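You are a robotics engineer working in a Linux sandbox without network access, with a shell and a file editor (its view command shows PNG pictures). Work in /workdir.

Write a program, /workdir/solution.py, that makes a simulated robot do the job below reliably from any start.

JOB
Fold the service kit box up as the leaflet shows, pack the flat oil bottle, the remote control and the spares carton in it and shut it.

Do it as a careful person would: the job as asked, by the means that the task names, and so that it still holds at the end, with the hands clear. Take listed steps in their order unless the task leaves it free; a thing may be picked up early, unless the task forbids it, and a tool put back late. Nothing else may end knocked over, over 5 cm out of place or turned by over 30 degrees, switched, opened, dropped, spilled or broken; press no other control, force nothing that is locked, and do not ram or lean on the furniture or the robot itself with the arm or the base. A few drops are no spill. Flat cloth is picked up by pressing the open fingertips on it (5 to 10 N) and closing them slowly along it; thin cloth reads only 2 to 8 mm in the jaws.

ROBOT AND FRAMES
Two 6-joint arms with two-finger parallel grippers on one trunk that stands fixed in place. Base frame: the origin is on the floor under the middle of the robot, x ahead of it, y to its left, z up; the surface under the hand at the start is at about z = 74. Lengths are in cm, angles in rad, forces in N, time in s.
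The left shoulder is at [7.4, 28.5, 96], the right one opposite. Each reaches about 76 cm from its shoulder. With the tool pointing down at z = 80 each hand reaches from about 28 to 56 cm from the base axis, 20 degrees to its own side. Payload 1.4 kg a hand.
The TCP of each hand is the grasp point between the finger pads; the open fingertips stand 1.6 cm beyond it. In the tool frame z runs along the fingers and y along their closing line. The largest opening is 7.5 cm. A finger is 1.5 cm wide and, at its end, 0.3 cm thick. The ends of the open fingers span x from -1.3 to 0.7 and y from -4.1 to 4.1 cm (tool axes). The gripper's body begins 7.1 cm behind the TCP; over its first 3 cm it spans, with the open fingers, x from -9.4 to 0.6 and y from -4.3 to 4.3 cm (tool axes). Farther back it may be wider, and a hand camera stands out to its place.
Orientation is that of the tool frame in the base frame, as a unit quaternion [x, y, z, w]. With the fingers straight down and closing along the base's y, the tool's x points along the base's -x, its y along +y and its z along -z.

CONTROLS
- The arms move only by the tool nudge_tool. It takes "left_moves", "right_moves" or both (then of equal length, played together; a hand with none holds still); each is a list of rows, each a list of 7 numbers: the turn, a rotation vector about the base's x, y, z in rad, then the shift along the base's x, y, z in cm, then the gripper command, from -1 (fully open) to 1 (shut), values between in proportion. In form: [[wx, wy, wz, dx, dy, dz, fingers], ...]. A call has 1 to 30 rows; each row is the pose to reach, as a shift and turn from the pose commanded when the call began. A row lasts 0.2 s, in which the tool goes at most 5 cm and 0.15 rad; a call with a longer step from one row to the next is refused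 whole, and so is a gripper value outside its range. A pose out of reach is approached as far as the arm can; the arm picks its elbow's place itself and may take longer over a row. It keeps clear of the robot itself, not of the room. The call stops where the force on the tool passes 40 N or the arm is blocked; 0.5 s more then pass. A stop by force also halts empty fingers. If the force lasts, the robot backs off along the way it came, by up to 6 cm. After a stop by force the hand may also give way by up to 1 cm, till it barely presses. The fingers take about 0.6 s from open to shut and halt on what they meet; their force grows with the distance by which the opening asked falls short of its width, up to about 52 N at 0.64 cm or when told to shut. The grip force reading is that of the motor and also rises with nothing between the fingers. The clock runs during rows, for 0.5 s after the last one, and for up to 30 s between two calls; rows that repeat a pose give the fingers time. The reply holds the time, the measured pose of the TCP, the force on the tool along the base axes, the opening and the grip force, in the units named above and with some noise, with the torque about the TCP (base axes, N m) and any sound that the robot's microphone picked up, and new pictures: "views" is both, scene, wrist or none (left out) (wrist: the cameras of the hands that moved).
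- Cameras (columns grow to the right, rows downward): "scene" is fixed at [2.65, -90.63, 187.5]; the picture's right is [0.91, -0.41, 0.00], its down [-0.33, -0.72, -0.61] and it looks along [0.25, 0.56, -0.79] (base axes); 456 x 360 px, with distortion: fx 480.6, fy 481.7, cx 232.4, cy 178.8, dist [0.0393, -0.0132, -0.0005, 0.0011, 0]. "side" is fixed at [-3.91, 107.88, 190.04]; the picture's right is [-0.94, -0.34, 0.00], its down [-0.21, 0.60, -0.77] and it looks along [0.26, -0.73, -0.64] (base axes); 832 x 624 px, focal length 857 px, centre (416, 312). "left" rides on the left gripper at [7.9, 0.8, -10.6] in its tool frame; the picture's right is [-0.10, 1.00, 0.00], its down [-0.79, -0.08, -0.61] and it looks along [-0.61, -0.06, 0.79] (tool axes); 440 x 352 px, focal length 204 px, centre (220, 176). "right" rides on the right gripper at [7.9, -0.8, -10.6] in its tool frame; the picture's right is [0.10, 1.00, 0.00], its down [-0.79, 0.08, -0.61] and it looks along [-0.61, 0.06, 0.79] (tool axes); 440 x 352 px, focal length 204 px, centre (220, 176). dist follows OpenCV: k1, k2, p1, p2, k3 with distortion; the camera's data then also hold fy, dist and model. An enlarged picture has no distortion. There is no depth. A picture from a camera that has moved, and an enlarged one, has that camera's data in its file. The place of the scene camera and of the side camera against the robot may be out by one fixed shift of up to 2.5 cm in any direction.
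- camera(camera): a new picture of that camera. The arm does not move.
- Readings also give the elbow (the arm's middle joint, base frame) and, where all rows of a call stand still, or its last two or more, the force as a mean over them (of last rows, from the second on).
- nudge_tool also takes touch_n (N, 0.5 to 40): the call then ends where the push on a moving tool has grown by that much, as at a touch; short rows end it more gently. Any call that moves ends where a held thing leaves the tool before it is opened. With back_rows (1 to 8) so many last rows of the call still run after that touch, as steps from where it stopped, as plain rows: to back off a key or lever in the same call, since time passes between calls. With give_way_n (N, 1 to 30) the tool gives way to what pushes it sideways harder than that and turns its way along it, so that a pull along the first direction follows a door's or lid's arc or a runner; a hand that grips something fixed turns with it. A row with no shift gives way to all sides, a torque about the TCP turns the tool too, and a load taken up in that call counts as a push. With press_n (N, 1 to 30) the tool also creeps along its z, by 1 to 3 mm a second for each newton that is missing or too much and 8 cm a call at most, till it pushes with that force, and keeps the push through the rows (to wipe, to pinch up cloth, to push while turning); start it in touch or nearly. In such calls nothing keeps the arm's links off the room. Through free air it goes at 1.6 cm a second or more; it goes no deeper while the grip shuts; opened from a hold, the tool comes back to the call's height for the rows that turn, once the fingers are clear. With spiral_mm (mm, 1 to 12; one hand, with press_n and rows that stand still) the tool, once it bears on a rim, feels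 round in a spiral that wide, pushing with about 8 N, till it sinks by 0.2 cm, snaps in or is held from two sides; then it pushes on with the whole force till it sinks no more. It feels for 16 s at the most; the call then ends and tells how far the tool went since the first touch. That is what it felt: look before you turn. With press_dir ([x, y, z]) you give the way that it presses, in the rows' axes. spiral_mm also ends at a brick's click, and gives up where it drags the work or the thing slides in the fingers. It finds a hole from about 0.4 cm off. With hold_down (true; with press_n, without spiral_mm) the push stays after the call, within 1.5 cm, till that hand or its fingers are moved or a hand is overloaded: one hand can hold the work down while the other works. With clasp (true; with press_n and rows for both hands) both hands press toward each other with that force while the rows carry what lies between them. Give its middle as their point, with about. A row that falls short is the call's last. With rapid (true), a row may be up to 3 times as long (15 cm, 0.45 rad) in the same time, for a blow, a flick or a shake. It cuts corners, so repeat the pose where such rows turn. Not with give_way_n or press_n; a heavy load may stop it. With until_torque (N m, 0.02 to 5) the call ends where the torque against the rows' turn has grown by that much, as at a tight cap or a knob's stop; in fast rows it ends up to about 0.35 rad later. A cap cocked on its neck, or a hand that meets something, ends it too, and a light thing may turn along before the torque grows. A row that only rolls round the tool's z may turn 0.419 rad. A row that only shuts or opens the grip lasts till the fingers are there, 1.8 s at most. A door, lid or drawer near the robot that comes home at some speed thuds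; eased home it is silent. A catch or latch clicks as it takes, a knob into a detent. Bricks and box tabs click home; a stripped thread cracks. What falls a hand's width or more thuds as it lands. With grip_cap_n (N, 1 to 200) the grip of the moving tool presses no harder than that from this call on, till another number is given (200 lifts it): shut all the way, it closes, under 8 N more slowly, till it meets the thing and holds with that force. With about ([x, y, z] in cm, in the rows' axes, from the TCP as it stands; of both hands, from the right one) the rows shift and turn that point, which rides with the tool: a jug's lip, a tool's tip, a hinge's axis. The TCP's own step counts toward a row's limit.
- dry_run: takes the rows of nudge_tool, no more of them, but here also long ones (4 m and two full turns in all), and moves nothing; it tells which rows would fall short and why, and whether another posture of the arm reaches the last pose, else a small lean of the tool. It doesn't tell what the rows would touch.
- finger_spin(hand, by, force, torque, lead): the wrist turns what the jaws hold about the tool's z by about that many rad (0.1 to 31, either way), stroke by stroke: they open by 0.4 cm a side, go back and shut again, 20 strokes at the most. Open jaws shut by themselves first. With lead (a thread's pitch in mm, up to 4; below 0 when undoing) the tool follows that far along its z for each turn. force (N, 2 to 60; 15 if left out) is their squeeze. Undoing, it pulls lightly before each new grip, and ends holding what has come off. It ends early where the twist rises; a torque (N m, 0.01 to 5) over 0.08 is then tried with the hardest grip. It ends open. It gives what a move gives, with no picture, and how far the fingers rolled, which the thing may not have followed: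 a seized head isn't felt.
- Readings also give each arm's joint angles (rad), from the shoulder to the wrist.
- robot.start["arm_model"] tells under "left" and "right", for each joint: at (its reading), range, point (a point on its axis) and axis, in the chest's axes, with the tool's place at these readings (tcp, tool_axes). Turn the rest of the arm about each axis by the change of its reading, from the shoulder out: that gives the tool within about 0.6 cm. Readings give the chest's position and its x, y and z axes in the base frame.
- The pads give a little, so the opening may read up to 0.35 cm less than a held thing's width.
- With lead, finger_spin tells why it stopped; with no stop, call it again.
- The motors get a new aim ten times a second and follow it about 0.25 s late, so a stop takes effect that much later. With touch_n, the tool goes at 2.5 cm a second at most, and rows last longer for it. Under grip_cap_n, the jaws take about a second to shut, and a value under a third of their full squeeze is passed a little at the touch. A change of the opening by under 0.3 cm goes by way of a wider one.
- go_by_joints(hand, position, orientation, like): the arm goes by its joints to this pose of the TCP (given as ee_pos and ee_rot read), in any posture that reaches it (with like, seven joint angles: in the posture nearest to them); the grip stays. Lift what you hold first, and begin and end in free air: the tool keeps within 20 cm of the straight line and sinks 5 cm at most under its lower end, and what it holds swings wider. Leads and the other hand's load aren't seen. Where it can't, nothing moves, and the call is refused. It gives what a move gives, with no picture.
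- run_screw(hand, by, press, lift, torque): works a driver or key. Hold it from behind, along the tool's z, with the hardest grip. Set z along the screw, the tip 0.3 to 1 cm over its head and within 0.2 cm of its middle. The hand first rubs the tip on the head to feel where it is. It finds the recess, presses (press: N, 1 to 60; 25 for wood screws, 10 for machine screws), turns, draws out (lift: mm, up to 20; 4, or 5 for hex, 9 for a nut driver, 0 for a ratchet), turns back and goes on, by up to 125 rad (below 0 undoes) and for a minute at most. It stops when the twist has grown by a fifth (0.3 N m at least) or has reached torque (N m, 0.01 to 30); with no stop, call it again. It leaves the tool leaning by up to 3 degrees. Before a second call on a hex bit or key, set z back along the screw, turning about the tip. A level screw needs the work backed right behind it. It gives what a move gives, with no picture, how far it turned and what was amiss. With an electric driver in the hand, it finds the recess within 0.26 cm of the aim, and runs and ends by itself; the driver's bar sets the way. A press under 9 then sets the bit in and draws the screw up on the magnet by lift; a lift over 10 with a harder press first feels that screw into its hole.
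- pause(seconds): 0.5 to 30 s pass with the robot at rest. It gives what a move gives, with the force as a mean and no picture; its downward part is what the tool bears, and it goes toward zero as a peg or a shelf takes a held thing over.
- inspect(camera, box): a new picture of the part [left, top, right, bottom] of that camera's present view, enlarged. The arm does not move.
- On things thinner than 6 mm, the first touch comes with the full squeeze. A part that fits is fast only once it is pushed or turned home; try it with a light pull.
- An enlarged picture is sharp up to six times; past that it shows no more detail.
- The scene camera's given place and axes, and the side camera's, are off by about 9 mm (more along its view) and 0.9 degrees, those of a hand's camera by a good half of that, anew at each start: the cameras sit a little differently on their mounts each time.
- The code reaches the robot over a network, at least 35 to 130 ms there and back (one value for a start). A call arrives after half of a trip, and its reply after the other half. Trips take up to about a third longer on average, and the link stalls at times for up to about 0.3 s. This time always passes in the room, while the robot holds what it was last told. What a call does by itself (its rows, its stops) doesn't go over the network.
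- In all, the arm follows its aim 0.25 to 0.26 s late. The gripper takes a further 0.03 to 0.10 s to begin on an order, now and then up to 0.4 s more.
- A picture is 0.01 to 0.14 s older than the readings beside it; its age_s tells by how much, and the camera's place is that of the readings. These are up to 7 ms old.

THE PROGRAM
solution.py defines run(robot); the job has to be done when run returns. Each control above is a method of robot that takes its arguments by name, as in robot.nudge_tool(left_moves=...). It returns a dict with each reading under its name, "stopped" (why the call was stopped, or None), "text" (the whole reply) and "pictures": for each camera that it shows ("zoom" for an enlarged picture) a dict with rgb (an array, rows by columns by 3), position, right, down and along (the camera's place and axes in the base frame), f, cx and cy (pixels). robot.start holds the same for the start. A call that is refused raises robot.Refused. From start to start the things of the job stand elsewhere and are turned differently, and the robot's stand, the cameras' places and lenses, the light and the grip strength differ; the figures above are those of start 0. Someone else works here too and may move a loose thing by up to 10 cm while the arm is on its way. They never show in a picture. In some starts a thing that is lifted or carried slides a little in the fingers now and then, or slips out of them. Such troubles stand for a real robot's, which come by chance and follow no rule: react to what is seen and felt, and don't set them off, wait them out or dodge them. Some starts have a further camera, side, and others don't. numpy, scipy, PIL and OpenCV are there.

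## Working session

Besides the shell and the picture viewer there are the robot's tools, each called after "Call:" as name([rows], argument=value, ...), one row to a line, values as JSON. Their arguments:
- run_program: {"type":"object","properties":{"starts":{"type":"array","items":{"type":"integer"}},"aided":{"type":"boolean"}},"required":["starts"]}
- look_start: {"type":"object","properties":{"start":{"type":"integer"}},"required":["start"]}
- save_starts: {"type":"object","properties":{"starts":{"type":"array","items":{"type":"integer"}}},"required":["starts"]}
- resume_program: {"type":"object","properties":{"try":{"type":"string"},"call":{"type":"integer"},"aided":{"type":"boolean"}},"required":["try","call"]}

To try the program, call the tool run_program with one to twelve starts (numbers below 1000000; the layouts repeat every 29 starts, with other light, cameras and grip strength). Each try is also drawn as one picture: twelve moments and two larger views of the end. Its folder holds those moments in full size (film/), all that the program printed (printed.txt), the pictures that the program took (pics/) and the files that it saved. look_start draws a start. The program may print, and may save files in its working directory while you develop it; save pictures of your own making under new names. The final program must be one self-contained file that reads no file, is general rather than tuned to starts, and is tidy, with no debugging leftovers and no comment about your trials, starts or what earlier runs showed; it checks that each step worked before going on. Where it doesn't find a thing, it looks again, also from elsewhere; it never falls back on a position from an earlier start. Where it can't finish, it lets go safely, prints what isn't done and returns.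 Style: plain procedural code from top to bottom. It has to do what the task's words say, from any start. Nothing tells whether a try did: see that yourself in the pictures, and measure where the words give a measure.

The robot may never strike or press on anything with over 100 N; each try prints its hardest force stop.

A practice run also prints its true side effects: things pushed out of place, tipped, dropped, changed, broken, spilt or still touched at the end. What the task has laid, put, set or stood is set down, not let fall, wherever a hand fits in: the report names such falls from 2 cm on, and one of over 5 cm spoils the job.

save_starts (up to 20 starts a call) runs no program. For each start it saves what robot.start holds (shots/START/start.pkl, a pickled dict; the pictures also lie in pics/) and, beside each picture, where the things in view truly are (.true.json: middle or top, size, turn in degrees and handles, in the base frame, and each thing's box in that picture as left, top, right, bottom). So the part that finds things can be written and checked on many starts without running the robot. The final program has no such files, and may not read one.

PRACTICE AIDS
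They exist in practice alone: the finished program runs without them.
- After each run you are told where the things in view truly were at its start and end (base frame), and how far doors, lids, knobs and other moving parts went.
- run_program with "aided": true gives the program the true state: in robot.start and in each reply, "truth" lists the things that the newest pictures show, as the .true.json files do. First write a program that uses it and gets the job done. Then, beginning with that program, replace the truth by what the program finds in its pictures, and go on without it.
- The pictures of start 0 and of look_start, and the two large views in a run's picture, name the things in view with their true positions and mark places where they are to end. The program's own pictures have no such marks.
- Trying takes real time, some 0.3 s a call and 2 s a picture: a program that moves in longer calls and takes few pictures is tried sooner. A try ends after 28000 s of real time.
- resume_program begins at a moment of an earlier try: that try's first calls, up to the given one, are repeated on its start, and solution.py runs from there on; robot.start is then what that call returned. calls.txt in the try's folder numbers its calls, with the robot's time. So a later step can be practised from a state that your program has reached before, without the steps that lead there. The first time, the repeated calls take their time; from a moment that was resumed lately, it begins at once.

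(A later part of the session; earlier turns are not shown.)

```bash
cd /workdir && ls dev runs | head -100 && cat dev/p1_arm.py
```

```text
dev:
base.py
build.py
cal1.py
cal2.py
d0.py
e1.py
e10.py
e11.py
e12.py
e13.py
e14.py
e15.py
e16.py
e17.py
e18.py
e19.py
e2.py
e20.py
e21.py
e22.py
e3.py
e4.py
e5.py
e6.py
e7.py
e8.py
e9.py
est16.txt
fr1.py
kin.py
lay.py
lg.py
map1.py
mk.sh
mock.py
mont.py
outl.py
p1_arm.py
p2_see.py
p3_setup.py
p4_fold.py
prof.py
sc.py
sc2.py
sc3.py
t_cal.py
tips.py
top.py

runs:
003_start0
004_start16
004_start7
005_start7
006_start27
006_start7
006_start9
007_start7
008_start16
009_start16
010_start16
011_start16
012_start16
013_start16
014_start16
015_start16
016_start16
017_start16
018_start16
019_start16
020_start16
021_start16
022_start16
023_start16
024_start7
025_start7
026_start7
027_start7
028_start7
029_start7
030_start7
031_start7
"""Fold the service kit box, pack it and shut it."""
import itertools

import cv2
import numpy as np
from scipy.ndimage import map_coordinates
from scipy.spatial.distance import cdist
from scipy.spatial.transform import Rotation

HANDS = ('left', 'right')
OTHER = {'left': 'right', 'right': 'left'}
X, Y, Z = np.eye(3)
DEG = np.pi / 180

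# Everything the program has learnt so far in this run.
S = {}


class Trouble(Exception):
    """A step that could not be finished."""


# ---------------------------------------------------------------- geometry

def vec(*v):
    return np.array(v, float)


def unit(v):
    return np.asarray(v, float) / np.linalg.norm(v)


def turn(axis, angle=1.0):
    """Rotation matrix of the rotation vector axis * angle."""
    return cv2.Rodrigues(np.asarray(axis, float) * angle)[0]


def rotvec(R):
    return Rotation.from_matrix(R).as_rotvec()


def cross(a, b):
    """Cross product of two vectors, or of two lists of them."""
    return a[..., [1, 2, 0]] * b[..., [2, 0, 1]] - a[..., [2, 0, 1]] * b[..., [1, 2, 0]]


def tool_axes(along, closing):
    """Tool orientation from the way the fingers point and their closing line."""
    z = unit(along)
    y = unit(closing - z * np.dot(closing, z))
    return np.column_stack([cross(y, z), y, z])


# ---------------------------------------------------------------- the arms

SHOULDER = {'left': vec(6, 30, 96), 'right': vec(6, -30, 96)}
UPPER, FORE, CRANK, WRIST = 26.4, 25.22, 0.2402, 7.4
HAND = vec(4.45, 0, 16.63)
LOW = vec(-2.58, -1.53, 0.04, -1.53, 0.04, -2.05)
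HIGH = vec(2.58, 2.05, 3.05, 1.53, 3.10, 2.05)
FRICTION = vec(4, 13, 9, 6, 6, 6) / 1000     # rad by which a joint trails its command
BACKLASH = 0.0022                            # rad by which a link trails its motor
SAG = vec(0, 0.5, 2, 3, 2, 0) / 1000           # rad per N m between motor and link
STIFF = vec(80, 80, 80, 10, 10, 10)          # N m per rad
TIP = 1.6
OPEN = 7.5


def chain(hand, q):
    """TCP, tool axes, and a point and the axis of each joint."""
    R1 = turn(Z, q[0])
    p2 = SHOULDER[hand] + 2 * R1[:, 0]
    lean = lambda a: R1[:, 0] * np.sin(a) + Z * np.cos(a)
    p3 = p2 + UPPER * lean(q[1])
    p4 = p3 + FORE * lean(q[1] + q[2] - CRANK)
    R4 = R1 @ turn(Y, q[1] + q[2] + q[3])
    p5 = p4 + WRIST * R4[:, 2]
    R = R4 @ turn(X, q[4] - np.pi / 2) @ turn(Z, q[5])
    return (p5 + R @ HAND, R, np.array([SHOULDER[hand], p2, p3, p4, p5, p5]),
            np.array([Z, R1[:, 1], R1[:, 1], R1[:, 1], R4[:, 0], R[:, 2]]))


def solve_arm(hand, p, R):
    """Joint angles for a tool pose, and the room left to the limits (below 0: out of reach)."""
    w = p - R @ HAND - SHOULDER[hand]
    q1 = np.arctan2(w[1], w[0])
    L = turn(Z, -q1) @ R
    pitch = np.arctan2(L[0, 2], L[2, 2]) % (2 * np.pi)
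    M = turn(Y, -pitch) @ L
    r, z = np.hypot(w[0], w[1]) - 2 - WRIST * np.sin(pitch), w[2] - WRIST * np.cos(pitch)
    c = (r * r + z * z - UPPER ** 2 - FORE ** 2) / (2 * UPPER * FORE)
    bend = np.arccos(np.clip(c, -1, 1))
    q2 = np.arctan2(r, z) - np.arctan2(FORE * np.sin(bend), UPPER + FORE * np.cos(bend))
    q = vec(q1, q2, bend + CRANK, pitch - q2 - bend - CRANK,
            np.arctan2(-M[1, 2], M[2, 2]) + np.pi / 2, np.arctan2(-M[0, 1], M[0, 0]))
    return q, min((q - LOW).min(), (HIGH - q).min(), 2 * (0.98 - c))


def read_joints(hand, reply):
    """The six joint readings, both arms in the right arm's senses of turn."""
    q = np.array(reply[hand + '_joint angles'], float)[[0, 1, 3, 4, 5, 6]]
    return q if hand == 'right' else q * vec(-1, 1, 1, 1, -1, -1) + vec(0, 0, 0, 0, np.pi, 0)


def torques(hand, q, goal):
    """Joint torques (N m) of a goal's force, which acts e cm from between the fingertips along their line."""
    p, R, at, axes = chain(hand, q)
    return (cross(p + R @ vec(0, goal['e'], TIP) - at, goal['f']) * axes).sum(1) / 100


def weight_torques(hand, q):
    p, R, at, axes = chain(hand, q)
    links = [(1, (at[1] + at[2]) / 2, 14.4), (2, (at[2] + at[3]) / 2, 9.6), (3, (at[3] + at[4]) / 2, 4.6),
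             (4, at[4], 3.9), (5, at[4] + 6.5 * R[:, 2], 6.9)]
    return sum((cross(c - at, -n * Z) * axes).sum(1) * (np.arange(6) <= j) for j, c, n in links) / 100


def link_shift(hand, q, sense, goal):
    """How far the links stand from their motors' readings, apart from the fixed offsets."""
    return SAG * (weight_torques(hand, q) - torques(hand, q, goal)) - BACKLASH * sense


def link_angles(hand):
    """Present joint readings with sag and backlash, but without the fixed offsets."""
    q = read_joints(hand, S['reply'])
    return q + link_shift(hand, q, S['sense'][hand], S['goal'][hand])


def hand_pose(hand):
    """Best knowledge of where the point between the fingertips is, and of the tool's axes."""
    p, R = chain(hand, link_angles(hand) + S['est'][hand][:6])[:2]
    return p + TIP * R[:, 2], R


def call(name, **args):
    reply = getattr(S['robot'], name)(**args)
    if 'left_joint angles' in reply:
        S['reply'] = reply
    return reply


def start_arms(robot):
    S.update(robot=robot, reply=robot.start, cmd={}, goal={}, sense={}, trim={}, want={})
    for hand in HANDS:
        S['sense'][hand], S['trim'][hand] = np.zeros(6), np.zeros(6)
        S['goal'][hand] = {'f': np.zeros(3), 'w': OPEN, 'e': 0.0}
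        resume_from_readings(hand)


def resume_from_readings(hand):
    reply = S['reply']
    S['cmd'][hand] = vec(*reply[hand + '_ee_pos']), Rotation.from_quat(reply[hand + '_ee_rot']).as_matrix()
    S['want'][hand] = read_joints(hand, reply)
    S['trim'][hand] = np.zeros(6)
    S['goal'][hand]['f'] = np.zeros(3)
    S['goal'][hand]['p'], S['goal'][hand]['R'] = hand_pose(hand)


def motor_angles(hand, goal, sense):
    """Joint readings at which the fingertips are truly at the goal."""
    q, room = solve_arm(hand, goal['p'] - TIP * goal['R'][:, 2], goal['R'])
    q = q - S['est'][hand][:6]
    return q - link_shift(hand, q, sense, goal), room


def blend(a, b, share):
    out = {k: a[k] + share * (b[k] - a[k]) for k in 'pfwe'}
    out['R'] = turn(rotvec(b['R'] @ a['R'].T), share) @ a['R']
    return out


def move(step=2.0, still=1, views=None, **args):
    """Lead one or both hands through goals: dicts of the fingertips' place p, the tool's axes R,
    the opening w and the force f to push with. What a goal leaves out stays as it was."""
    ways = {h: args.pop(h) for h in HANDS if h in args}
    ways = {h: w if isinstance(w, list) else [w] for h, w in ways.items()}
    goals = {h: [S['goal'][h]] for h in ways}
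    for i in range(max(map(len, ways.values()))):
        legs = {h: (goals[h][-1], {**goals[h][-1], **(w[i] if i < len(w) else {})}) for h, w in ways.items()}
        n = max(max(np.linalg.norm(b['p'] - a['p']) / step, np.linalg.norm(rotvec(b['R'] @ a['R'].T)) / 0.11,
                    np.linalg.norm(b['f'] - a['f']) / 4, abs(b['w'] - a['w']) / 2.5) for a, b in legs.values())
        n = max(1, int(np.ceil(n - 1e-6)))
        for h, (a, b) in legs.items():
            goals[h] += [blend(a, b, (k + 1) / n) for k in range(n)]
    rows = {h: [] for h in ways}
    for h in ways:
        sense, before = S['sense'][h], motor_angles(h, goals[h][0], 0)[0]
        for goal in goals[h][1:] + goals[h][-1:] * still:
            q, room = motor_angles(h, goal, 0)
            if room < -0.02:
                raise Trouble('the %s hand cannot reach %s' % (h, np.round(goal['p'], 1)))
            sense, before = np.clip(sense + (q - before) / 0.003, -1, 1), q
            q = q + BACKLASH * sense
            aim = q + FRICTION * sense + torques(h, q, goal) / STIFF + S['trim'][h]
            rows[h].append((goal, sense, q, chain(h, np.clip(aim, LOW + vec(0, 0, 0.3, 0, 0, 0), HIGH))[:2]))
    return play(rows, views, args)


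def play(rows, views, args):
    """Send the rows in calls of 30, with rows put in where a step would be too long."""
    last = {h: S['cmd'][h] for h in rows}
    fine = {h: [] for h in rows}
    for row in zip(*rows.values()):
        row = dict(zip(rows, row))
        steps = {h: (r[3][0] - last[h][0], rotvec(r[3][1] @ last[h][1].T)) for h, r in row.items()}
        n = 1 + int(max(max(np.linalg.norm(d) / 4.9, np.linalg.norm(w) / 0.147) for d, w in steps.values()))
        for h, (d, w) in steps.items():
            fine[h] += [row[h][:3] + ((last[h][0] + d * k / n, turn(w, k / n) @ last[h][1]),) for k in range(1, n + 1)]
            last[h] = row[h][3]
    total = len(next(iter(fine.values())))
    for first in range(0, total, 30):
        more = {'views': views} if views and first + 30 >= total else {}
        for h in fine:
            p0, R0 = S['cmd'][h]
            part = fine[h][first:first + 30]
            more[h + '_moves'] = [[*rotvec(R @ R0.T).tolist(), *(p - p0).tolist(),
                                   float(np.clip(1 - 2 * goal['w'] / OPEN, -1, 1))] for goal, _, _, (p, R) in part]
            S['goal'][h], S['sense'][h], S['want'][h], S['cmd'][h] = part[-1]
        reply = call('nudge_tool', **args, **more)
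        if reply['stopped']:
            for h in fine:
                resume_from_readings(h)
            break
    return reply


def miss(hand):
    """From the goal to where the fingertips are."""
    return hand_pose(hand)[0] - S['goal'][hand]['p']


def settle(*hands, within=0.12, views=None):
    """In free air: correct the command until the fingertips are at their goal."""
    for _ in range(3):
        off = [h for h in hands if np.linalg.norm(miss(h)) > within]
        if not off:
            break
        for h in off:
            short = S['want'][h] - read_joints(h, S['reply'])
            sense = np.where(np.abs(short) > 0.002, np.sign(short), S['sense'][h])
            S['trim'][h] = np.clip(S['trim'][h] + 0.7 * short * (sense * S['sense'][h] > 0.5), -0.03, 0.03)
            S['sense'][h] = sense
        move(**{h: {} for h in off})
```

```bash
cd /workdir && cat dev/p2_see.py dev/p3_setup.py
```

```text
# ---------------------------------------------------------------- the box

CARD = 0.3
# name: parent, a point of the crease, its axis, outline (cm, on the flat blank; y towards the lid)
PANELS = {
    'base': (None, None, None, [(-10.15, -8.15), (10.15, -8.15), (10.15, 8.15), (-10.15, 8.15)]),
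    'front': ('base', (0, -8.15), -X, [(-10.35, -8.15), (-10.35, -12.97), (10.35, -12.97), (10.35, -8.15)]),
    'top': ('front', (0, -12.97), -X, [(-9.9, -12.97), (-9.9, -13.66), (9.9, -13.66), (9.9, -12.97)]),
    'inner': ('top', (0, -13.66), -X, [(-9.9, -13.66), (-9.7, -18.3), (-7.4, -18.3), (-7.25, -18.6), (-4.1, -18.6),
                                       (-3.95, -18.3), (3.95, -18.3), (4.1, -18.6), (7.25, -18.6), (7.4, -18.3),
                                       (9.7, -18.3), (9.9, -13.66)]),
    'back': ('base', (0, 8.15), X, [(10.2, 8.15), (10.2, 12.95), (-10.2, 12.95), (-10.2, 8.15)]),
    'lid': ('back', (0, 12.95), X, [(9.75, 12.95), (9.75, 28.27), (-9.75, 28.27), (-9.75, 12.95)]),
    'flap': ('lid', (0, 28.27), X, [(9.2, 28.27), (8.05, 32.19), (-8.05, 32.19), (-9.2, 28.27)]),
}
for side, sign in (('+', 1), ('-', -1)):
    for name, parent, point, axis, outline in (
            ('side', 'base', (10.15, 0), -sign * Y, [(10.15, -7.85), (14.97, -7.85), (14.97, 7.85), (10.15, 7.85)]),
            ('ear', 'side' + side, (0, -7.82), -X,
             [(10.55, -7.82), (10.55, -13.8), (13.85, -13.8), (14.85, -12.1), (14.85, -7.82)]),
            ('rear', 'side' + side, (0, 7.82), X,
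             [(14.85, 7.82), (14.85, 11.6), (13.85, 13.35), (10.55, 13.35), (10.55, 7.82)]),
            ('wing', 'lid', (9.7, 0), -sign * Y,
             [(9.7, 13.5), (10.8, 13.7), (12, 14.8), (13, 16.4), (13.75, 18), (13.75, 26), (9.7, 27.6)])):
        PANELS[name + side] = (parent, (sign * point[0], point[1]), axis, [(sign * x, y) for x, y in outline[::sign]])
CREASES = list(PANELS)[1:]


def cut_edges():
    """Points on the cut edges of each panel, with the outward direction there."""
    outlines = {n: np.float32(p[3]) for n, p in PANELS.items()}
    found = []
    for name, outline in outlines.items():
        for a, b in zip(outline, np.roll(outline, -1, 0)):
            length = np.linalg.norm(b - a)
            out = vec(b[1] - a[1], a[0] - b[0]) / length
            for share in np.linspace(0.12, 0.88, int(length * 1.6)) if length > 1.5 else []:
                p = a + share * (b - a)
                if all(cv2.pointPolygonTest(o, tuple(p + 0.6 * out), False) < 0 for o in outlines.values()):
                    found.append((list(PANELS).index(name), *p, 0, *out, 0))
    found = np.array(found)
    return found[:, 0].astype(int), found[:, 1:4], found[:, 4:]


EDGE_PANEL, EDGE_POINT, EDGE_OUT = cut_edges()


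def box_frame(est=None):
    """Middle of the base's underside, and the box's axes."""
    box = (est or S['est'])['box']
    return vec(box[0], box[1], (est or S['est'])['table'][0]), turn(Z, box[2])


def on_box(x, y, z=0.0):
    origin, axes = box_frame()
    return origin + axes @ vec(x, y, z)


def box_dir(x, y, z=0.0):
    return box_frame()[1] @ vec(x, y, z)


def panel_frames(est):
    """For each panel the rotation and shift from the flat blank to the base frame."""
    origin, axes = box_frame(est)
    frames = {'base': (axes, origin + Z * CARD / 2)}
    for name in CREASES:
        parent, point, axis, _ = PANELS[name]
        R, t = frames[parent]
        fold = turn(axis, est[name][0])
        frames[name] = R @ fold, t + R @ (vec(*point, 0) - fold @ vec(*point, 0))
    return frames


# ---------------------------------------------------------------- seeing

FINGERTIP = vec(0.47, 3.9, 1.57)
# How far each unknown may be out before any picture is taken.
ARM_DOUBT = vec(0.012, 0.02, 0.025, 0.04, 0.04, 0.04, 0.5, 0.25, 0.5, 0.007, 0.007, 0.005)
PLAY = vec(1, 1.5, 2, 2.5, 2, 2.5) / 1000


def picture_axes(pic):
    return np.column_stack([pic['right'], pic['down'], pic['along']])


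def take_view(camera, pic):
    """A picture with what is needed to place its camera."""
    view = {'camera': camera, 'rgb': pic['rgb'], 'f': vec(pic['f'], pic.get('fy', pic['f'])),
            'centre': vec(pic['cx'], pic['cy']) - 0.5, 'at': vec(*pic['position']), 'axes': picture_axes(pic)}
    if pic.get('dist') is not None and np.any(pic['dist']):
        K = np.array([[view['f'][0], 0, view['centre'][0]], [0, view['f'][1], view['centre'][1]], [0, 0, 1]])
        view['rgb'] = cv2.undistort(np.ascontiguousarray(pic['rgb']), K, np.array(pic['dist'], float))
    if camera in HANDS:
        view['q'] = link_angles(camera)
        view['opening'] = S['reply'][camera + '_grip_width']
    return view


def look(camera):
    return take_view(camera, call('camera', camera=camera)['pictures'][camera])


def mount(hand, est):
    at, axes = S['mount'][hand]
    return at + est[hand][6:9], turn(est[hand][9:]) @ axes


def camera_pose(view, est, play=0):
    camera = view['camera']
    if camera not in HANDS:
        return view['at'] + est[camera][:3], turn(est[camera][3:]) @ view['axes']
    p, R = chain(camera, view['q'] + est[camera][:6] + play)[:2]
    at, axes = mount(camera, est)
    return p + R @ at, R @ axes


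def project(view, pose, points):
    local = (points - pose[0]) @ pose[1]
    return view['f'] * local[..., :2] / np.maximum(local[..., 2:], 0.5) + view['centre']


def sample(image, pixels, **args):
    return map_coordinates(image, [pixels[..., 1], pixels[..., 0]], order=1, **args)


def start_estimates(start):
    S['est'] = {'box': np.zeros(3), 'table': vec(74), 'scene': np.zeros(6), 'side': np.zeros(6),
                'left': np.zeros(12), 'right': np.zeros(12), **{name: np.zeros(1) for name in CREASES}}
    S['mount'] = {}
    for hand in HANDS:
        R = Rotation.from_quat(start[hand + '_ee_rot']).as_matrix()
        pic = start['pictures'][hand]
        S['mount'][hand] = R.T @ (vec(*pic['position']) - start[hand + '_ee_pos']), R.T @ picture_axes(pic)


def edge_points(est):
    """The cut edges' points on the card's inner face, a step outward and a step along, in the base frame."""
    frames = list(panel_frames(est).values())
    R, t = np.array([f[0] for f in frames])[EDGE_PANEL], np.array([f[1] for f in frames])[EDGE_PANEL]
    place = lambda v: np.einsum('nij,nj->ni', R, v)
    return place(EDGE_POINT + Z * CARD / 2) + t, place(EDGE_OUT), place(cross(Z, EDGE_OUT))


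def match_edges(view, est, play, reach):
    """For each edge point, the place nearby where card gives way to something else."""
    if 'warm' not in view:
        rgb = view['rgb'].astype(np.float32)
        view['warm'] = cv2.GaussianBlur(rgb[..., 0] - rgb[..., 2], (0, 0), 0.6)
        grey = rgb.mean(2)
        dark = (grey < 0.55 * np.median(grey[view['warm'] >= np.percentile(view['warm'], 90)])).astype(np.uint8)
        view['hidden'] = cv2.dilate(cv2.erode(dark, None, iterations=3), None, iterations=6).astype(np.float32)
    pose = camera_pose(view, est, play)
    points, out, along = edge_points(est)
    at = project(view, pose, points)
    d = project(view, pose, points + 0.1 * along) - at
    normal = np.c_[-d[:, 1], d[:, 0]] / (np.linalg.norm(d, axis=1)[:, None] + 1e-9)
    normal *= np.sign(((project(view, pose, points + 0.1 * out) - at) * normal).sum(1))[:, None]
    line = at[:, None] + normal[:, None] * np.arange(-reach - 1, reach + 1.01, 0.25)[:, None]
    warm = sample(view['warm'], line, mode='nearest')
    drop = (warm[:, :-8] - warm[:, 8:]) * (sample(view['hidden'], line, cval=1)[:, 4:-4] < 0.01)
    best, strength = drop.argmax(1), drop.max(1)
    good = (strength > max(0.35 * np.percentile(strength, 92), 6)) & (best > 0) & (best < drop.shape[1] - 1)
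    return np.flatnonzero(good), line[good, best[good] + 4], normal[good]


def adjust(views, doubt, reaches, prior=None, extra=None, play_doubt=PLAY):
    """Fit the unknowns named in doubt (name: standard deviations) to the edges seen in the views.
    Returns the new estimates, and for each view the number of edge points that agree."""
    prior = prior or S['est']
    names = list(doubt)
    scale = np.concatenate([doubt[n] for n in names] + [play_doubt] * len(views))
    cuts = np.cumsum([len(doubt[n]) for n in names])

    def unpack(x):
        parts = np.split(x * scale, cuts)
        return {**S['est'], **{n: prior[n] + d for n, d in zip(names, parts)}}, parts[-1].reshape(-1, 6)

    def errors(x, only=None):
        est, play = unpack(x)
        points = edge_points(est)[0]
        out = [((project(v, camera_pose(v, est, play[i]), points[m[0]]) - m[1]) * m[2]).sum(1)
               if only in (None, i) else now[i] for i, (v, m) in enumerate(zip(views, matches))]
        return out + [extra(est) if extra else np.zeros(0)]

    x = np.concatenate([S['est'][n] - prior[n] for n in names] + [np.zeros(6 * len(views))]) / scale
    for reach in reaches:
        est, play = unpack(x)
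        matches = [match_edges(v, est, play[i], reach) for i, v in enumerate(views)]
        now = errors(x)
        e = np.concatenate(now)
        J = np.column_stack([np.concatenate(errors(x + 1e-3 * d, (k - cuts[-1]) // 6 if k >= cuts[-1] else None)) - e
                             for k, d in enumerate(np.eye(len(x)))]) / 1e-3
        noise, edge, dx = max(0.5, reach / 5), np.arange(len(e)) < len(e) - len(now[-1]), np.zeros(len(x))
        for _ in range(6):
            weight = np.where(edge, 0.2 / (noise ** 2 + (e + J @ dx) ** 2), 1)
            dx = -np.linalg.solve(J.T @ (J * weight[:, None]) + np.eye(len(x)), J.T @ (weight * e) + x)
        x = x + dx
    return unpack(x)[0], [int((np.abs(e) < 1).sum()) for e in errors(x)[:-1]]


def find_fingertips(hand, views):
    """Pixels of the two open fingertips, from pictures with different things behind them."""
    grey = np.median([v['rgb'].astype(np.float32).mean(2) for v in views], 0)
    at, axes = S['mount'][hand]
    found = []
    for sign in (-1, 1):
        u, v = np.int32(project(views[0], (at, axes), FINGERTIP * vec(1, sign, 1)))
        patch = cv2.resize(grey[v - 16:v + 24, u - 20:u + 20], None, fx=5, fy=5, interpolation=cv2.INTER_CUBIC)
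        dark = (patch < (np.percentile(patch[-40:], 15) + np.median(patch[:60])) / 2).astype(np.uint8)
        labels = cv2.connectedComponents(cv2.morphologyEx(dark, cv2.MORPH_OPEN, np.ones((7, 7))))[1]
        rows, cols = np.nonzero(labels == np.bincount(labels[-1][labels[-1] > 0], minlength=2).argmax())
        top = rows.min()
        found.append(vec(u - 20 + (cols[rows < top + 8].mean() - 2) / 5, v - 16 + (top - 2.5) / 5))
    return np.array(found)


def calibrate(views):
    """Joint offsets, camera mounts and the blank's place from pictures of the flat blank."""
    start = dict(S['est'])
    tips = {h: find_fingertips(h, [v for v in views if v['camera'] == h]) for h in HANDS}
    lens = {v['camera']: v for v in views}

    def tip_errors(est):
        both = np.array([FINGERTIP * vec(1, -1, 1), FINGERTIP])
        return np.concatenate([(project(lens[h], mount(h, est), both) - tips[h]).ravel() / 0.4 for h in HANDS])

    doubt = {'box': vec(2, 2, 0.05), 'table': vec(0.3), 'left': ARM_DOUBT, 'right': ARM_DOUBT}
    S['est'], agree = adjust(views, doubt, (28, 22, 16, 12, 8, 5, 3, 2), start, tip_errors)
    S['tips'] = tips
    return agree


# ---------------------------------------------------------------- getting about

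def by_joints(hand, goal, via=5, start=None):
    """Goals along the joint-space line from the present goal."""
    start = start or S['goal'][hand]
    ends = [solve_arm(hand, g['p'] - TIP * g['R'][:, 2], g['R'])[0] for g in (start, {**start, **goal})]
    way = []
    for share in np.linspace(0, 1, via + 1)[1:]:
        p, R = chain(hand, ends[0] + share * (ends[1] - ends[0]))[:2]
        way.append({**goal, 'p': p + TIP * R[:, 2], 'R': R})
    return way


def outward(hand, p):
    """Level direction from the shoulder to a point."""
    return unit((p - SHOULDER[hand]) * vec(1, 1, 0))


def natural(hand, p, lean=0.0, roll=0.0, swing=0.0):
    """Fingers down at p, leaning away from the shoulder and to its left, rolled about their axis."""
    out = outward(hand, p)
    left = cross(Z, out)
    return turn(left, -lean) @ turn(out, swing) @ tool_axes(-Z, left) @ turn(Z, roll)


def rest(hand):
    p = SHOULDER[hand] + vec(24, 2 if hand == 'left' else -2, -2)
    return {'p': p, 'R': natural(hand, p), 'f': np.zeros(3)}


def room(hand, goal):
    return solve_arm(hand, goal['p'] - TIP * goal['R'][:, 2], goal['R'])[1]


def viewpoint(hand, target, roll, swing, height):
    """A goal from which the hand's camera has the target a little above the fingertips in its picture."""
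    best = None
    for lean in np.arange(-0.3, 0.71, 0.1):
        p = target + height * Z
        for _ in range(3):
            R = natural(hand, p, lean, roll, swing)
            eye, sight = R @ vec(7.9, 0, -12.2), R @ vec(-0.45, 0, 0.89)
            p = target + sight * (height + eye[2]) / sight[2] - eye
        goal = {'p': p, 'R': R, 'w': OPEN}
        score = min(room(hand, goal), 0.2) * 5 - abs(lean) * 0.3
        if best is None or score > best[0]:
            best = score, goal
    return best[1]


def survey():
    """Both hands look at the flat blank from several postures."""
    views = []
    for hand in HANDS:
        move(step=4, **{OTHER[hand]: by_joints(OTHER[hand], rest(OTHER[hand]))})
        for roll, swing, height, y in ((0, 0, 18, 7), (1.2, 0.25, 11, 2), (0.2, -0.35, 9, 10), (-1.2, -0.1, 14, 7), (-0.4, 0.35, 9, 0)):
            goal = viewpoint(hand, on_box(0, y), roll, swing, height)
            if room(hand, goal) > 0.03:
                reply = move(step=4, views='wrist', **{hand: by_joints(hand, goal)})
                views.append(take_view(hand, reply['pictures'][hand]))
    agree = calibrate(views)
    for hand in HANDS:
        S['goal'][hand]['p'], S['goal'][hand]['R'] = hand_pose(hand)
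    return agree


# Corners of the gripper's body and of the camera, and balls round them, from the fingertips in tool axes.
HULL = np.array([(x, y, z) for x in (-9.4, 0.6) for y in (-4.3, 4.3) for z in (-8.7, -14)]
                + [(x, y, z) for x in (6, 10) for y in (-3, 3) for z in (-11.5, -15)])
BODY = np.array([(-2, 2, -10.5, 3), (-2, -2, -10.5, 3), (-7, 2, -10.5, 3), (-7, -2, -10.5, 3), (-4.8, 0, -14, 5.8),
                 (3, 0, -13, 1.5), (8.3, 0, -12.7, 2.5)])
FINGER = np.array([(0, 0.1, -0.3, 0.5), (-0.3, 0.2, -1.5, 0.8), (-1.3, 0.2, -1.8, 0.6), (-0.3, 0.3, -3, 0.8), (-1.4, 0.3, -3, 0.7),
                   (-2.5, 0.3, -3.2, 0.7), (-0.6, 0.7, -5, 1.1), (-2.3, 0.7, -5, 1), (-3.9, 0.7, -5, 1), (-1, 1.2, -7, 1.5),
                   (-3.5, 1.2, -7, 1.5), (-5.7, 1.2, -7, 1.5), (-7.9, 1.2, -7.3, 1.4)])


def arm_balls(hand, goal, commanded=False):
    """Middles and radii of balls that hold the arm at a goal, or at the command that gives the goal's force."""
    q = solve_arm(hand, goal['p'] - TIP * goal['R'][:, 2], goal['R'])[0]
    p, R, at, _ = chain(hand, q + torques(hand, q, goal) / STIFF if commanded else q)
    arm = [at[4]] + [at[3] + share * (at[2] - at[3]) for share in (0, 0.25, 0.5, 0.75, 1)]
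    finger = FINGER + vec(0, goal['w'] / 2, 0, 0)
    tool = np.vstack([BODY, finger, finger * vec(1, -1, 1, 1)])
    return np.vstack([p + (tool[:, :3] + TIP * Z) @ R.T, arm]), np.r_[tool[:, 3], 6.8, [6] * 5]


def card_balls(*changes):
    """Small balls all over those parts of the card that stand up, now and with the given angles changed."""
    points = [np.full((1, 3), 999.0)]
    for change in ({},) + changes:
        for name, (R, t) in panel_frames({**S['est'], **{n: vec(a * DEG) for n, a in change.items()}}).items():
            low, high = np.min(PANELS[name][3], 0), np.max(PANELS[name][3], 0)
            grid = np.meshgrid(*[np.linspace(a, b, int(b - a) + 2) for a, b in zip(low, high)], [0])
            points.append(np.reshape(grid, (3, -1)).T @ R.T + t)
    points = np.vstack(points)
    points = points[points[:, 2] > S['est']['table'][0] + 1.5]
    return points, np.full(len(points), 0.3)


def gap(a, b):
    return (cdist(a[0], b[0]) - a[1][:, None] - b[1]).min()


def swept(hand, goals):
    balls = [arm_balls(hand, goal) for goal in goals] + [arm_balls(hand, goal, True) for goal in goals if np.any(goal['f'])]
    return tuple(map(np.concatenate, zip(*balls)))


def margin(hand, goal):
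    """Room to the joint limits, the bench and the robot's own stand; above 0 the goal can be used."""
    q, left = solve_arm(hand, goal['p'] - TIP * goal['R'][:, 2], goal['R'])
    if left < 0.03:
        return left - 0.03
    p, _, at, _ = chain(hand, q)
    if np.any(goal['f']):
        aim = q + torques(hand, q, goal) / STIFF
        left = min(left, (aim - LOW).min(), (HIGH - aim).min(), (12 - np.linalg.norm(chain(hand, aim)[0] - p)) / 10)
    hull = goal['p'] + HULL @ goal['R'].T
    points, radius = np.vstack([hull, at[3:5]]), np.r_[np.full(len(hull), 1.5), 5.5, 5.5]
    stand = np.maximum.reduce([points[:, 0] - 15, points[:, 2] - 89.3, np.abs(points[:, 1]) - 42]) - radius
    return min(left - 0.03, stand.min() / 20, (hull[:, 2].min() - S['est']['table'][0] - 1) / 20)


def ranked(hand, way, options, cost):
    """The options whose way(hand, *option) the hand can follow, as (merit, option, goals), best first."""
    found = []
    for option in itertools.product(*options):
        goals, least = way(hand, *option), 0.2
        for goal in goals:
            least = min(least, margin(hand, goal))
            if least < 0:
                break
        else:
            found.append((least - cost(*option), option, goals))
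    return sorted(found, key=lambda f: -f[0])


def choose(way, options, cost, hands=HANDS):
    """The hand and the options that suit a way best."""
    found = [(f[0], hand, f[1]) for hand in hands for f in ranked(hand, way, options, cost)[:1]]
    if not found:
        raise Trouble('no hand can reach the work')
    return max(found)[1:]


def aim(tip, R, w=0.0, finger=0, f=(0, 0, 0)):
    """The goal that puts one fingertip (1 or -1; 0 for their middle) at tip."""
    return {'p': tip - finger * w / 2 * R[:, 1], 'R': R, 'w': w, 'e': finger * w / 2, 'f': vec(*f)}


def above(hand, goal, height):
    """A goal raised, and leant outward as far as the arm needs for that."""
    p = goal['p'] + height * Z
    tries = [{**goal, 'p': p, 'R': turn(cross(outward(hand, p), Z), lean) @ goal['R'], 'f': np.zeros(3)}
             for lean in np.arange(0, 0.5, 0.06)]
    return next((g for g in tries if room(hand, g) > 0.04), tries[0])


def choose_pair(way, options, cost, spots, force, *changes):
    """A hand and options for the work, and the goal with which the other hand holds the card down meanwhile.
    spots lists (price, point) where it may do so."""
    def holding(hand, spot, lean, roll, swing):
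        return [aim(spots[spot][1], natural(hand, spots[spot][1], lean, roll, swing), f=-force * Z)]

    best, card = (-np.inf, None), card_balls(*changes)
    for hand in HANDS:
        works = ranked(hand, way, options, cost)[:40]
        holds = works and ranked(OTHER[hand], holding,
                                 (range(len(spots)), (-0.15, 0.05, 0.25, 0.45), np.arange(-1.6, 1.7, 0.8), (-0.25, 0, 0.25)),
                                 lambda spot, lean, roll, swing: spots[spot][0] + 0.4 * (lean ** 2 + swing ** 2))
        holds = [(h[0], h[2][0], arm_balls(OTHER[hand], h[2][0])) for h in holds]
        holds = [h for h in holds if gap(h[2], card) > 1]
        for merit, option, goals in works:
            busy = swept(hand, goals + [above(hand, goals[0], 7), above(hand, goals[-1], 7)])
            for worth, hold, still in holds:
                if merit + worth <= best[0]:
                    break
                free = gap(busy, still)
                if free > 0.5 and merit + worth + min(free - 3, 0) / 30 > best[0]:
                    best = merit + worth + min(free - 3, 0) / 30, (hand, option, hold)
    if best[1] is None:
        raise Trouble('the two hands cannot reach the work together')
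    return best[1]


def travel(hand, goal):
    """Through free air to a goal, clear of the other arm."""
    other = arm_balls(OTHER[hand], S['goal'][OTHER[hand]])
    now = {**S['goal'][hand], 'f': np.zeros(3)}
    goal = {**now, **goal}
    floor = min(now['p'][2], goal['p'][2]) - 1

    def drawn_in(g):
        p = g['p'] + 0.4 * (SHOULDER[hand] + 26 * outward(hand, g['p']) - g['p']) * vec(1, 1, 0) + 4 * Z
        return {**g, 'p': p}

    routes = []
    for stops in ([], [drawn_in(goal)], [drawn_in(now)], [drawn_in(now), drawn_in(goal)], [{**goal, **rest(hand)}]):
        ends = [now] + stops + [goal]
        way = [g for a, b in zip(ends, ends[1:]) for g in by_joints(hand, b, start=a)]
        way = [above(hand, g, max(floor - g['p'][2], 0)) for g in way]
        fine = min(margin(hand, g) for g in way) > -0.03
        routes.append((min(gap(swept(hand, way[:-1]), other), 1.5) - 9 * (not fine) - len(routes) / 100, way))
    move(step=4.5, **{hand: max(routes, key=lambda r: r[0])[1]})
    if np.linalg.norm(miss(hand)) > 1.5:
        resume_from_readings(hand)
        move(**{hand: goal})


def fingertip(hand):
    """Where the fingertip that does the work is."""
    p, R = hand_pose(hand)
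    return p + S['goal'][hand]['e'] * R[:, 1]


def push(hand, goals, most=14, gain=0.6, **args):
    """Along the goals one by one, adding to their forces what the fingertip turns out to need."""
    more = np.zeros(3)
    for goal in goals:
        f = goal['f'] + more
        reply = move(step=0.7, **{hand: {**goal, 'f': f * min(1, most / (np.linalg.norm(f) + 1e-9))}}, **args)
        if reply['stopped']:
            raise Trouble('the %s hand was stopped while pushing' % hand)
        short = goal['p'] + goal['e'] * goal['R'][:, 1] - fingertip(hand)
        trace(hand)
        if np.linalg.norm(short) > 3.5:
            move(**{hand: {'f': np.zeros(3)}})
            raise Trouble('the %s hand lost its touch' % hand)
        lever = np.column_stack([torques(hand, S['want'][hand], {**goal, 'f': d}) for d in np.eye(3)])
        more = S['goal'][hand]['f'] - goal['f'] + gain * np.linalg.solve(100 * lever.T @ (lever / STIFF[:, None]), short)
```

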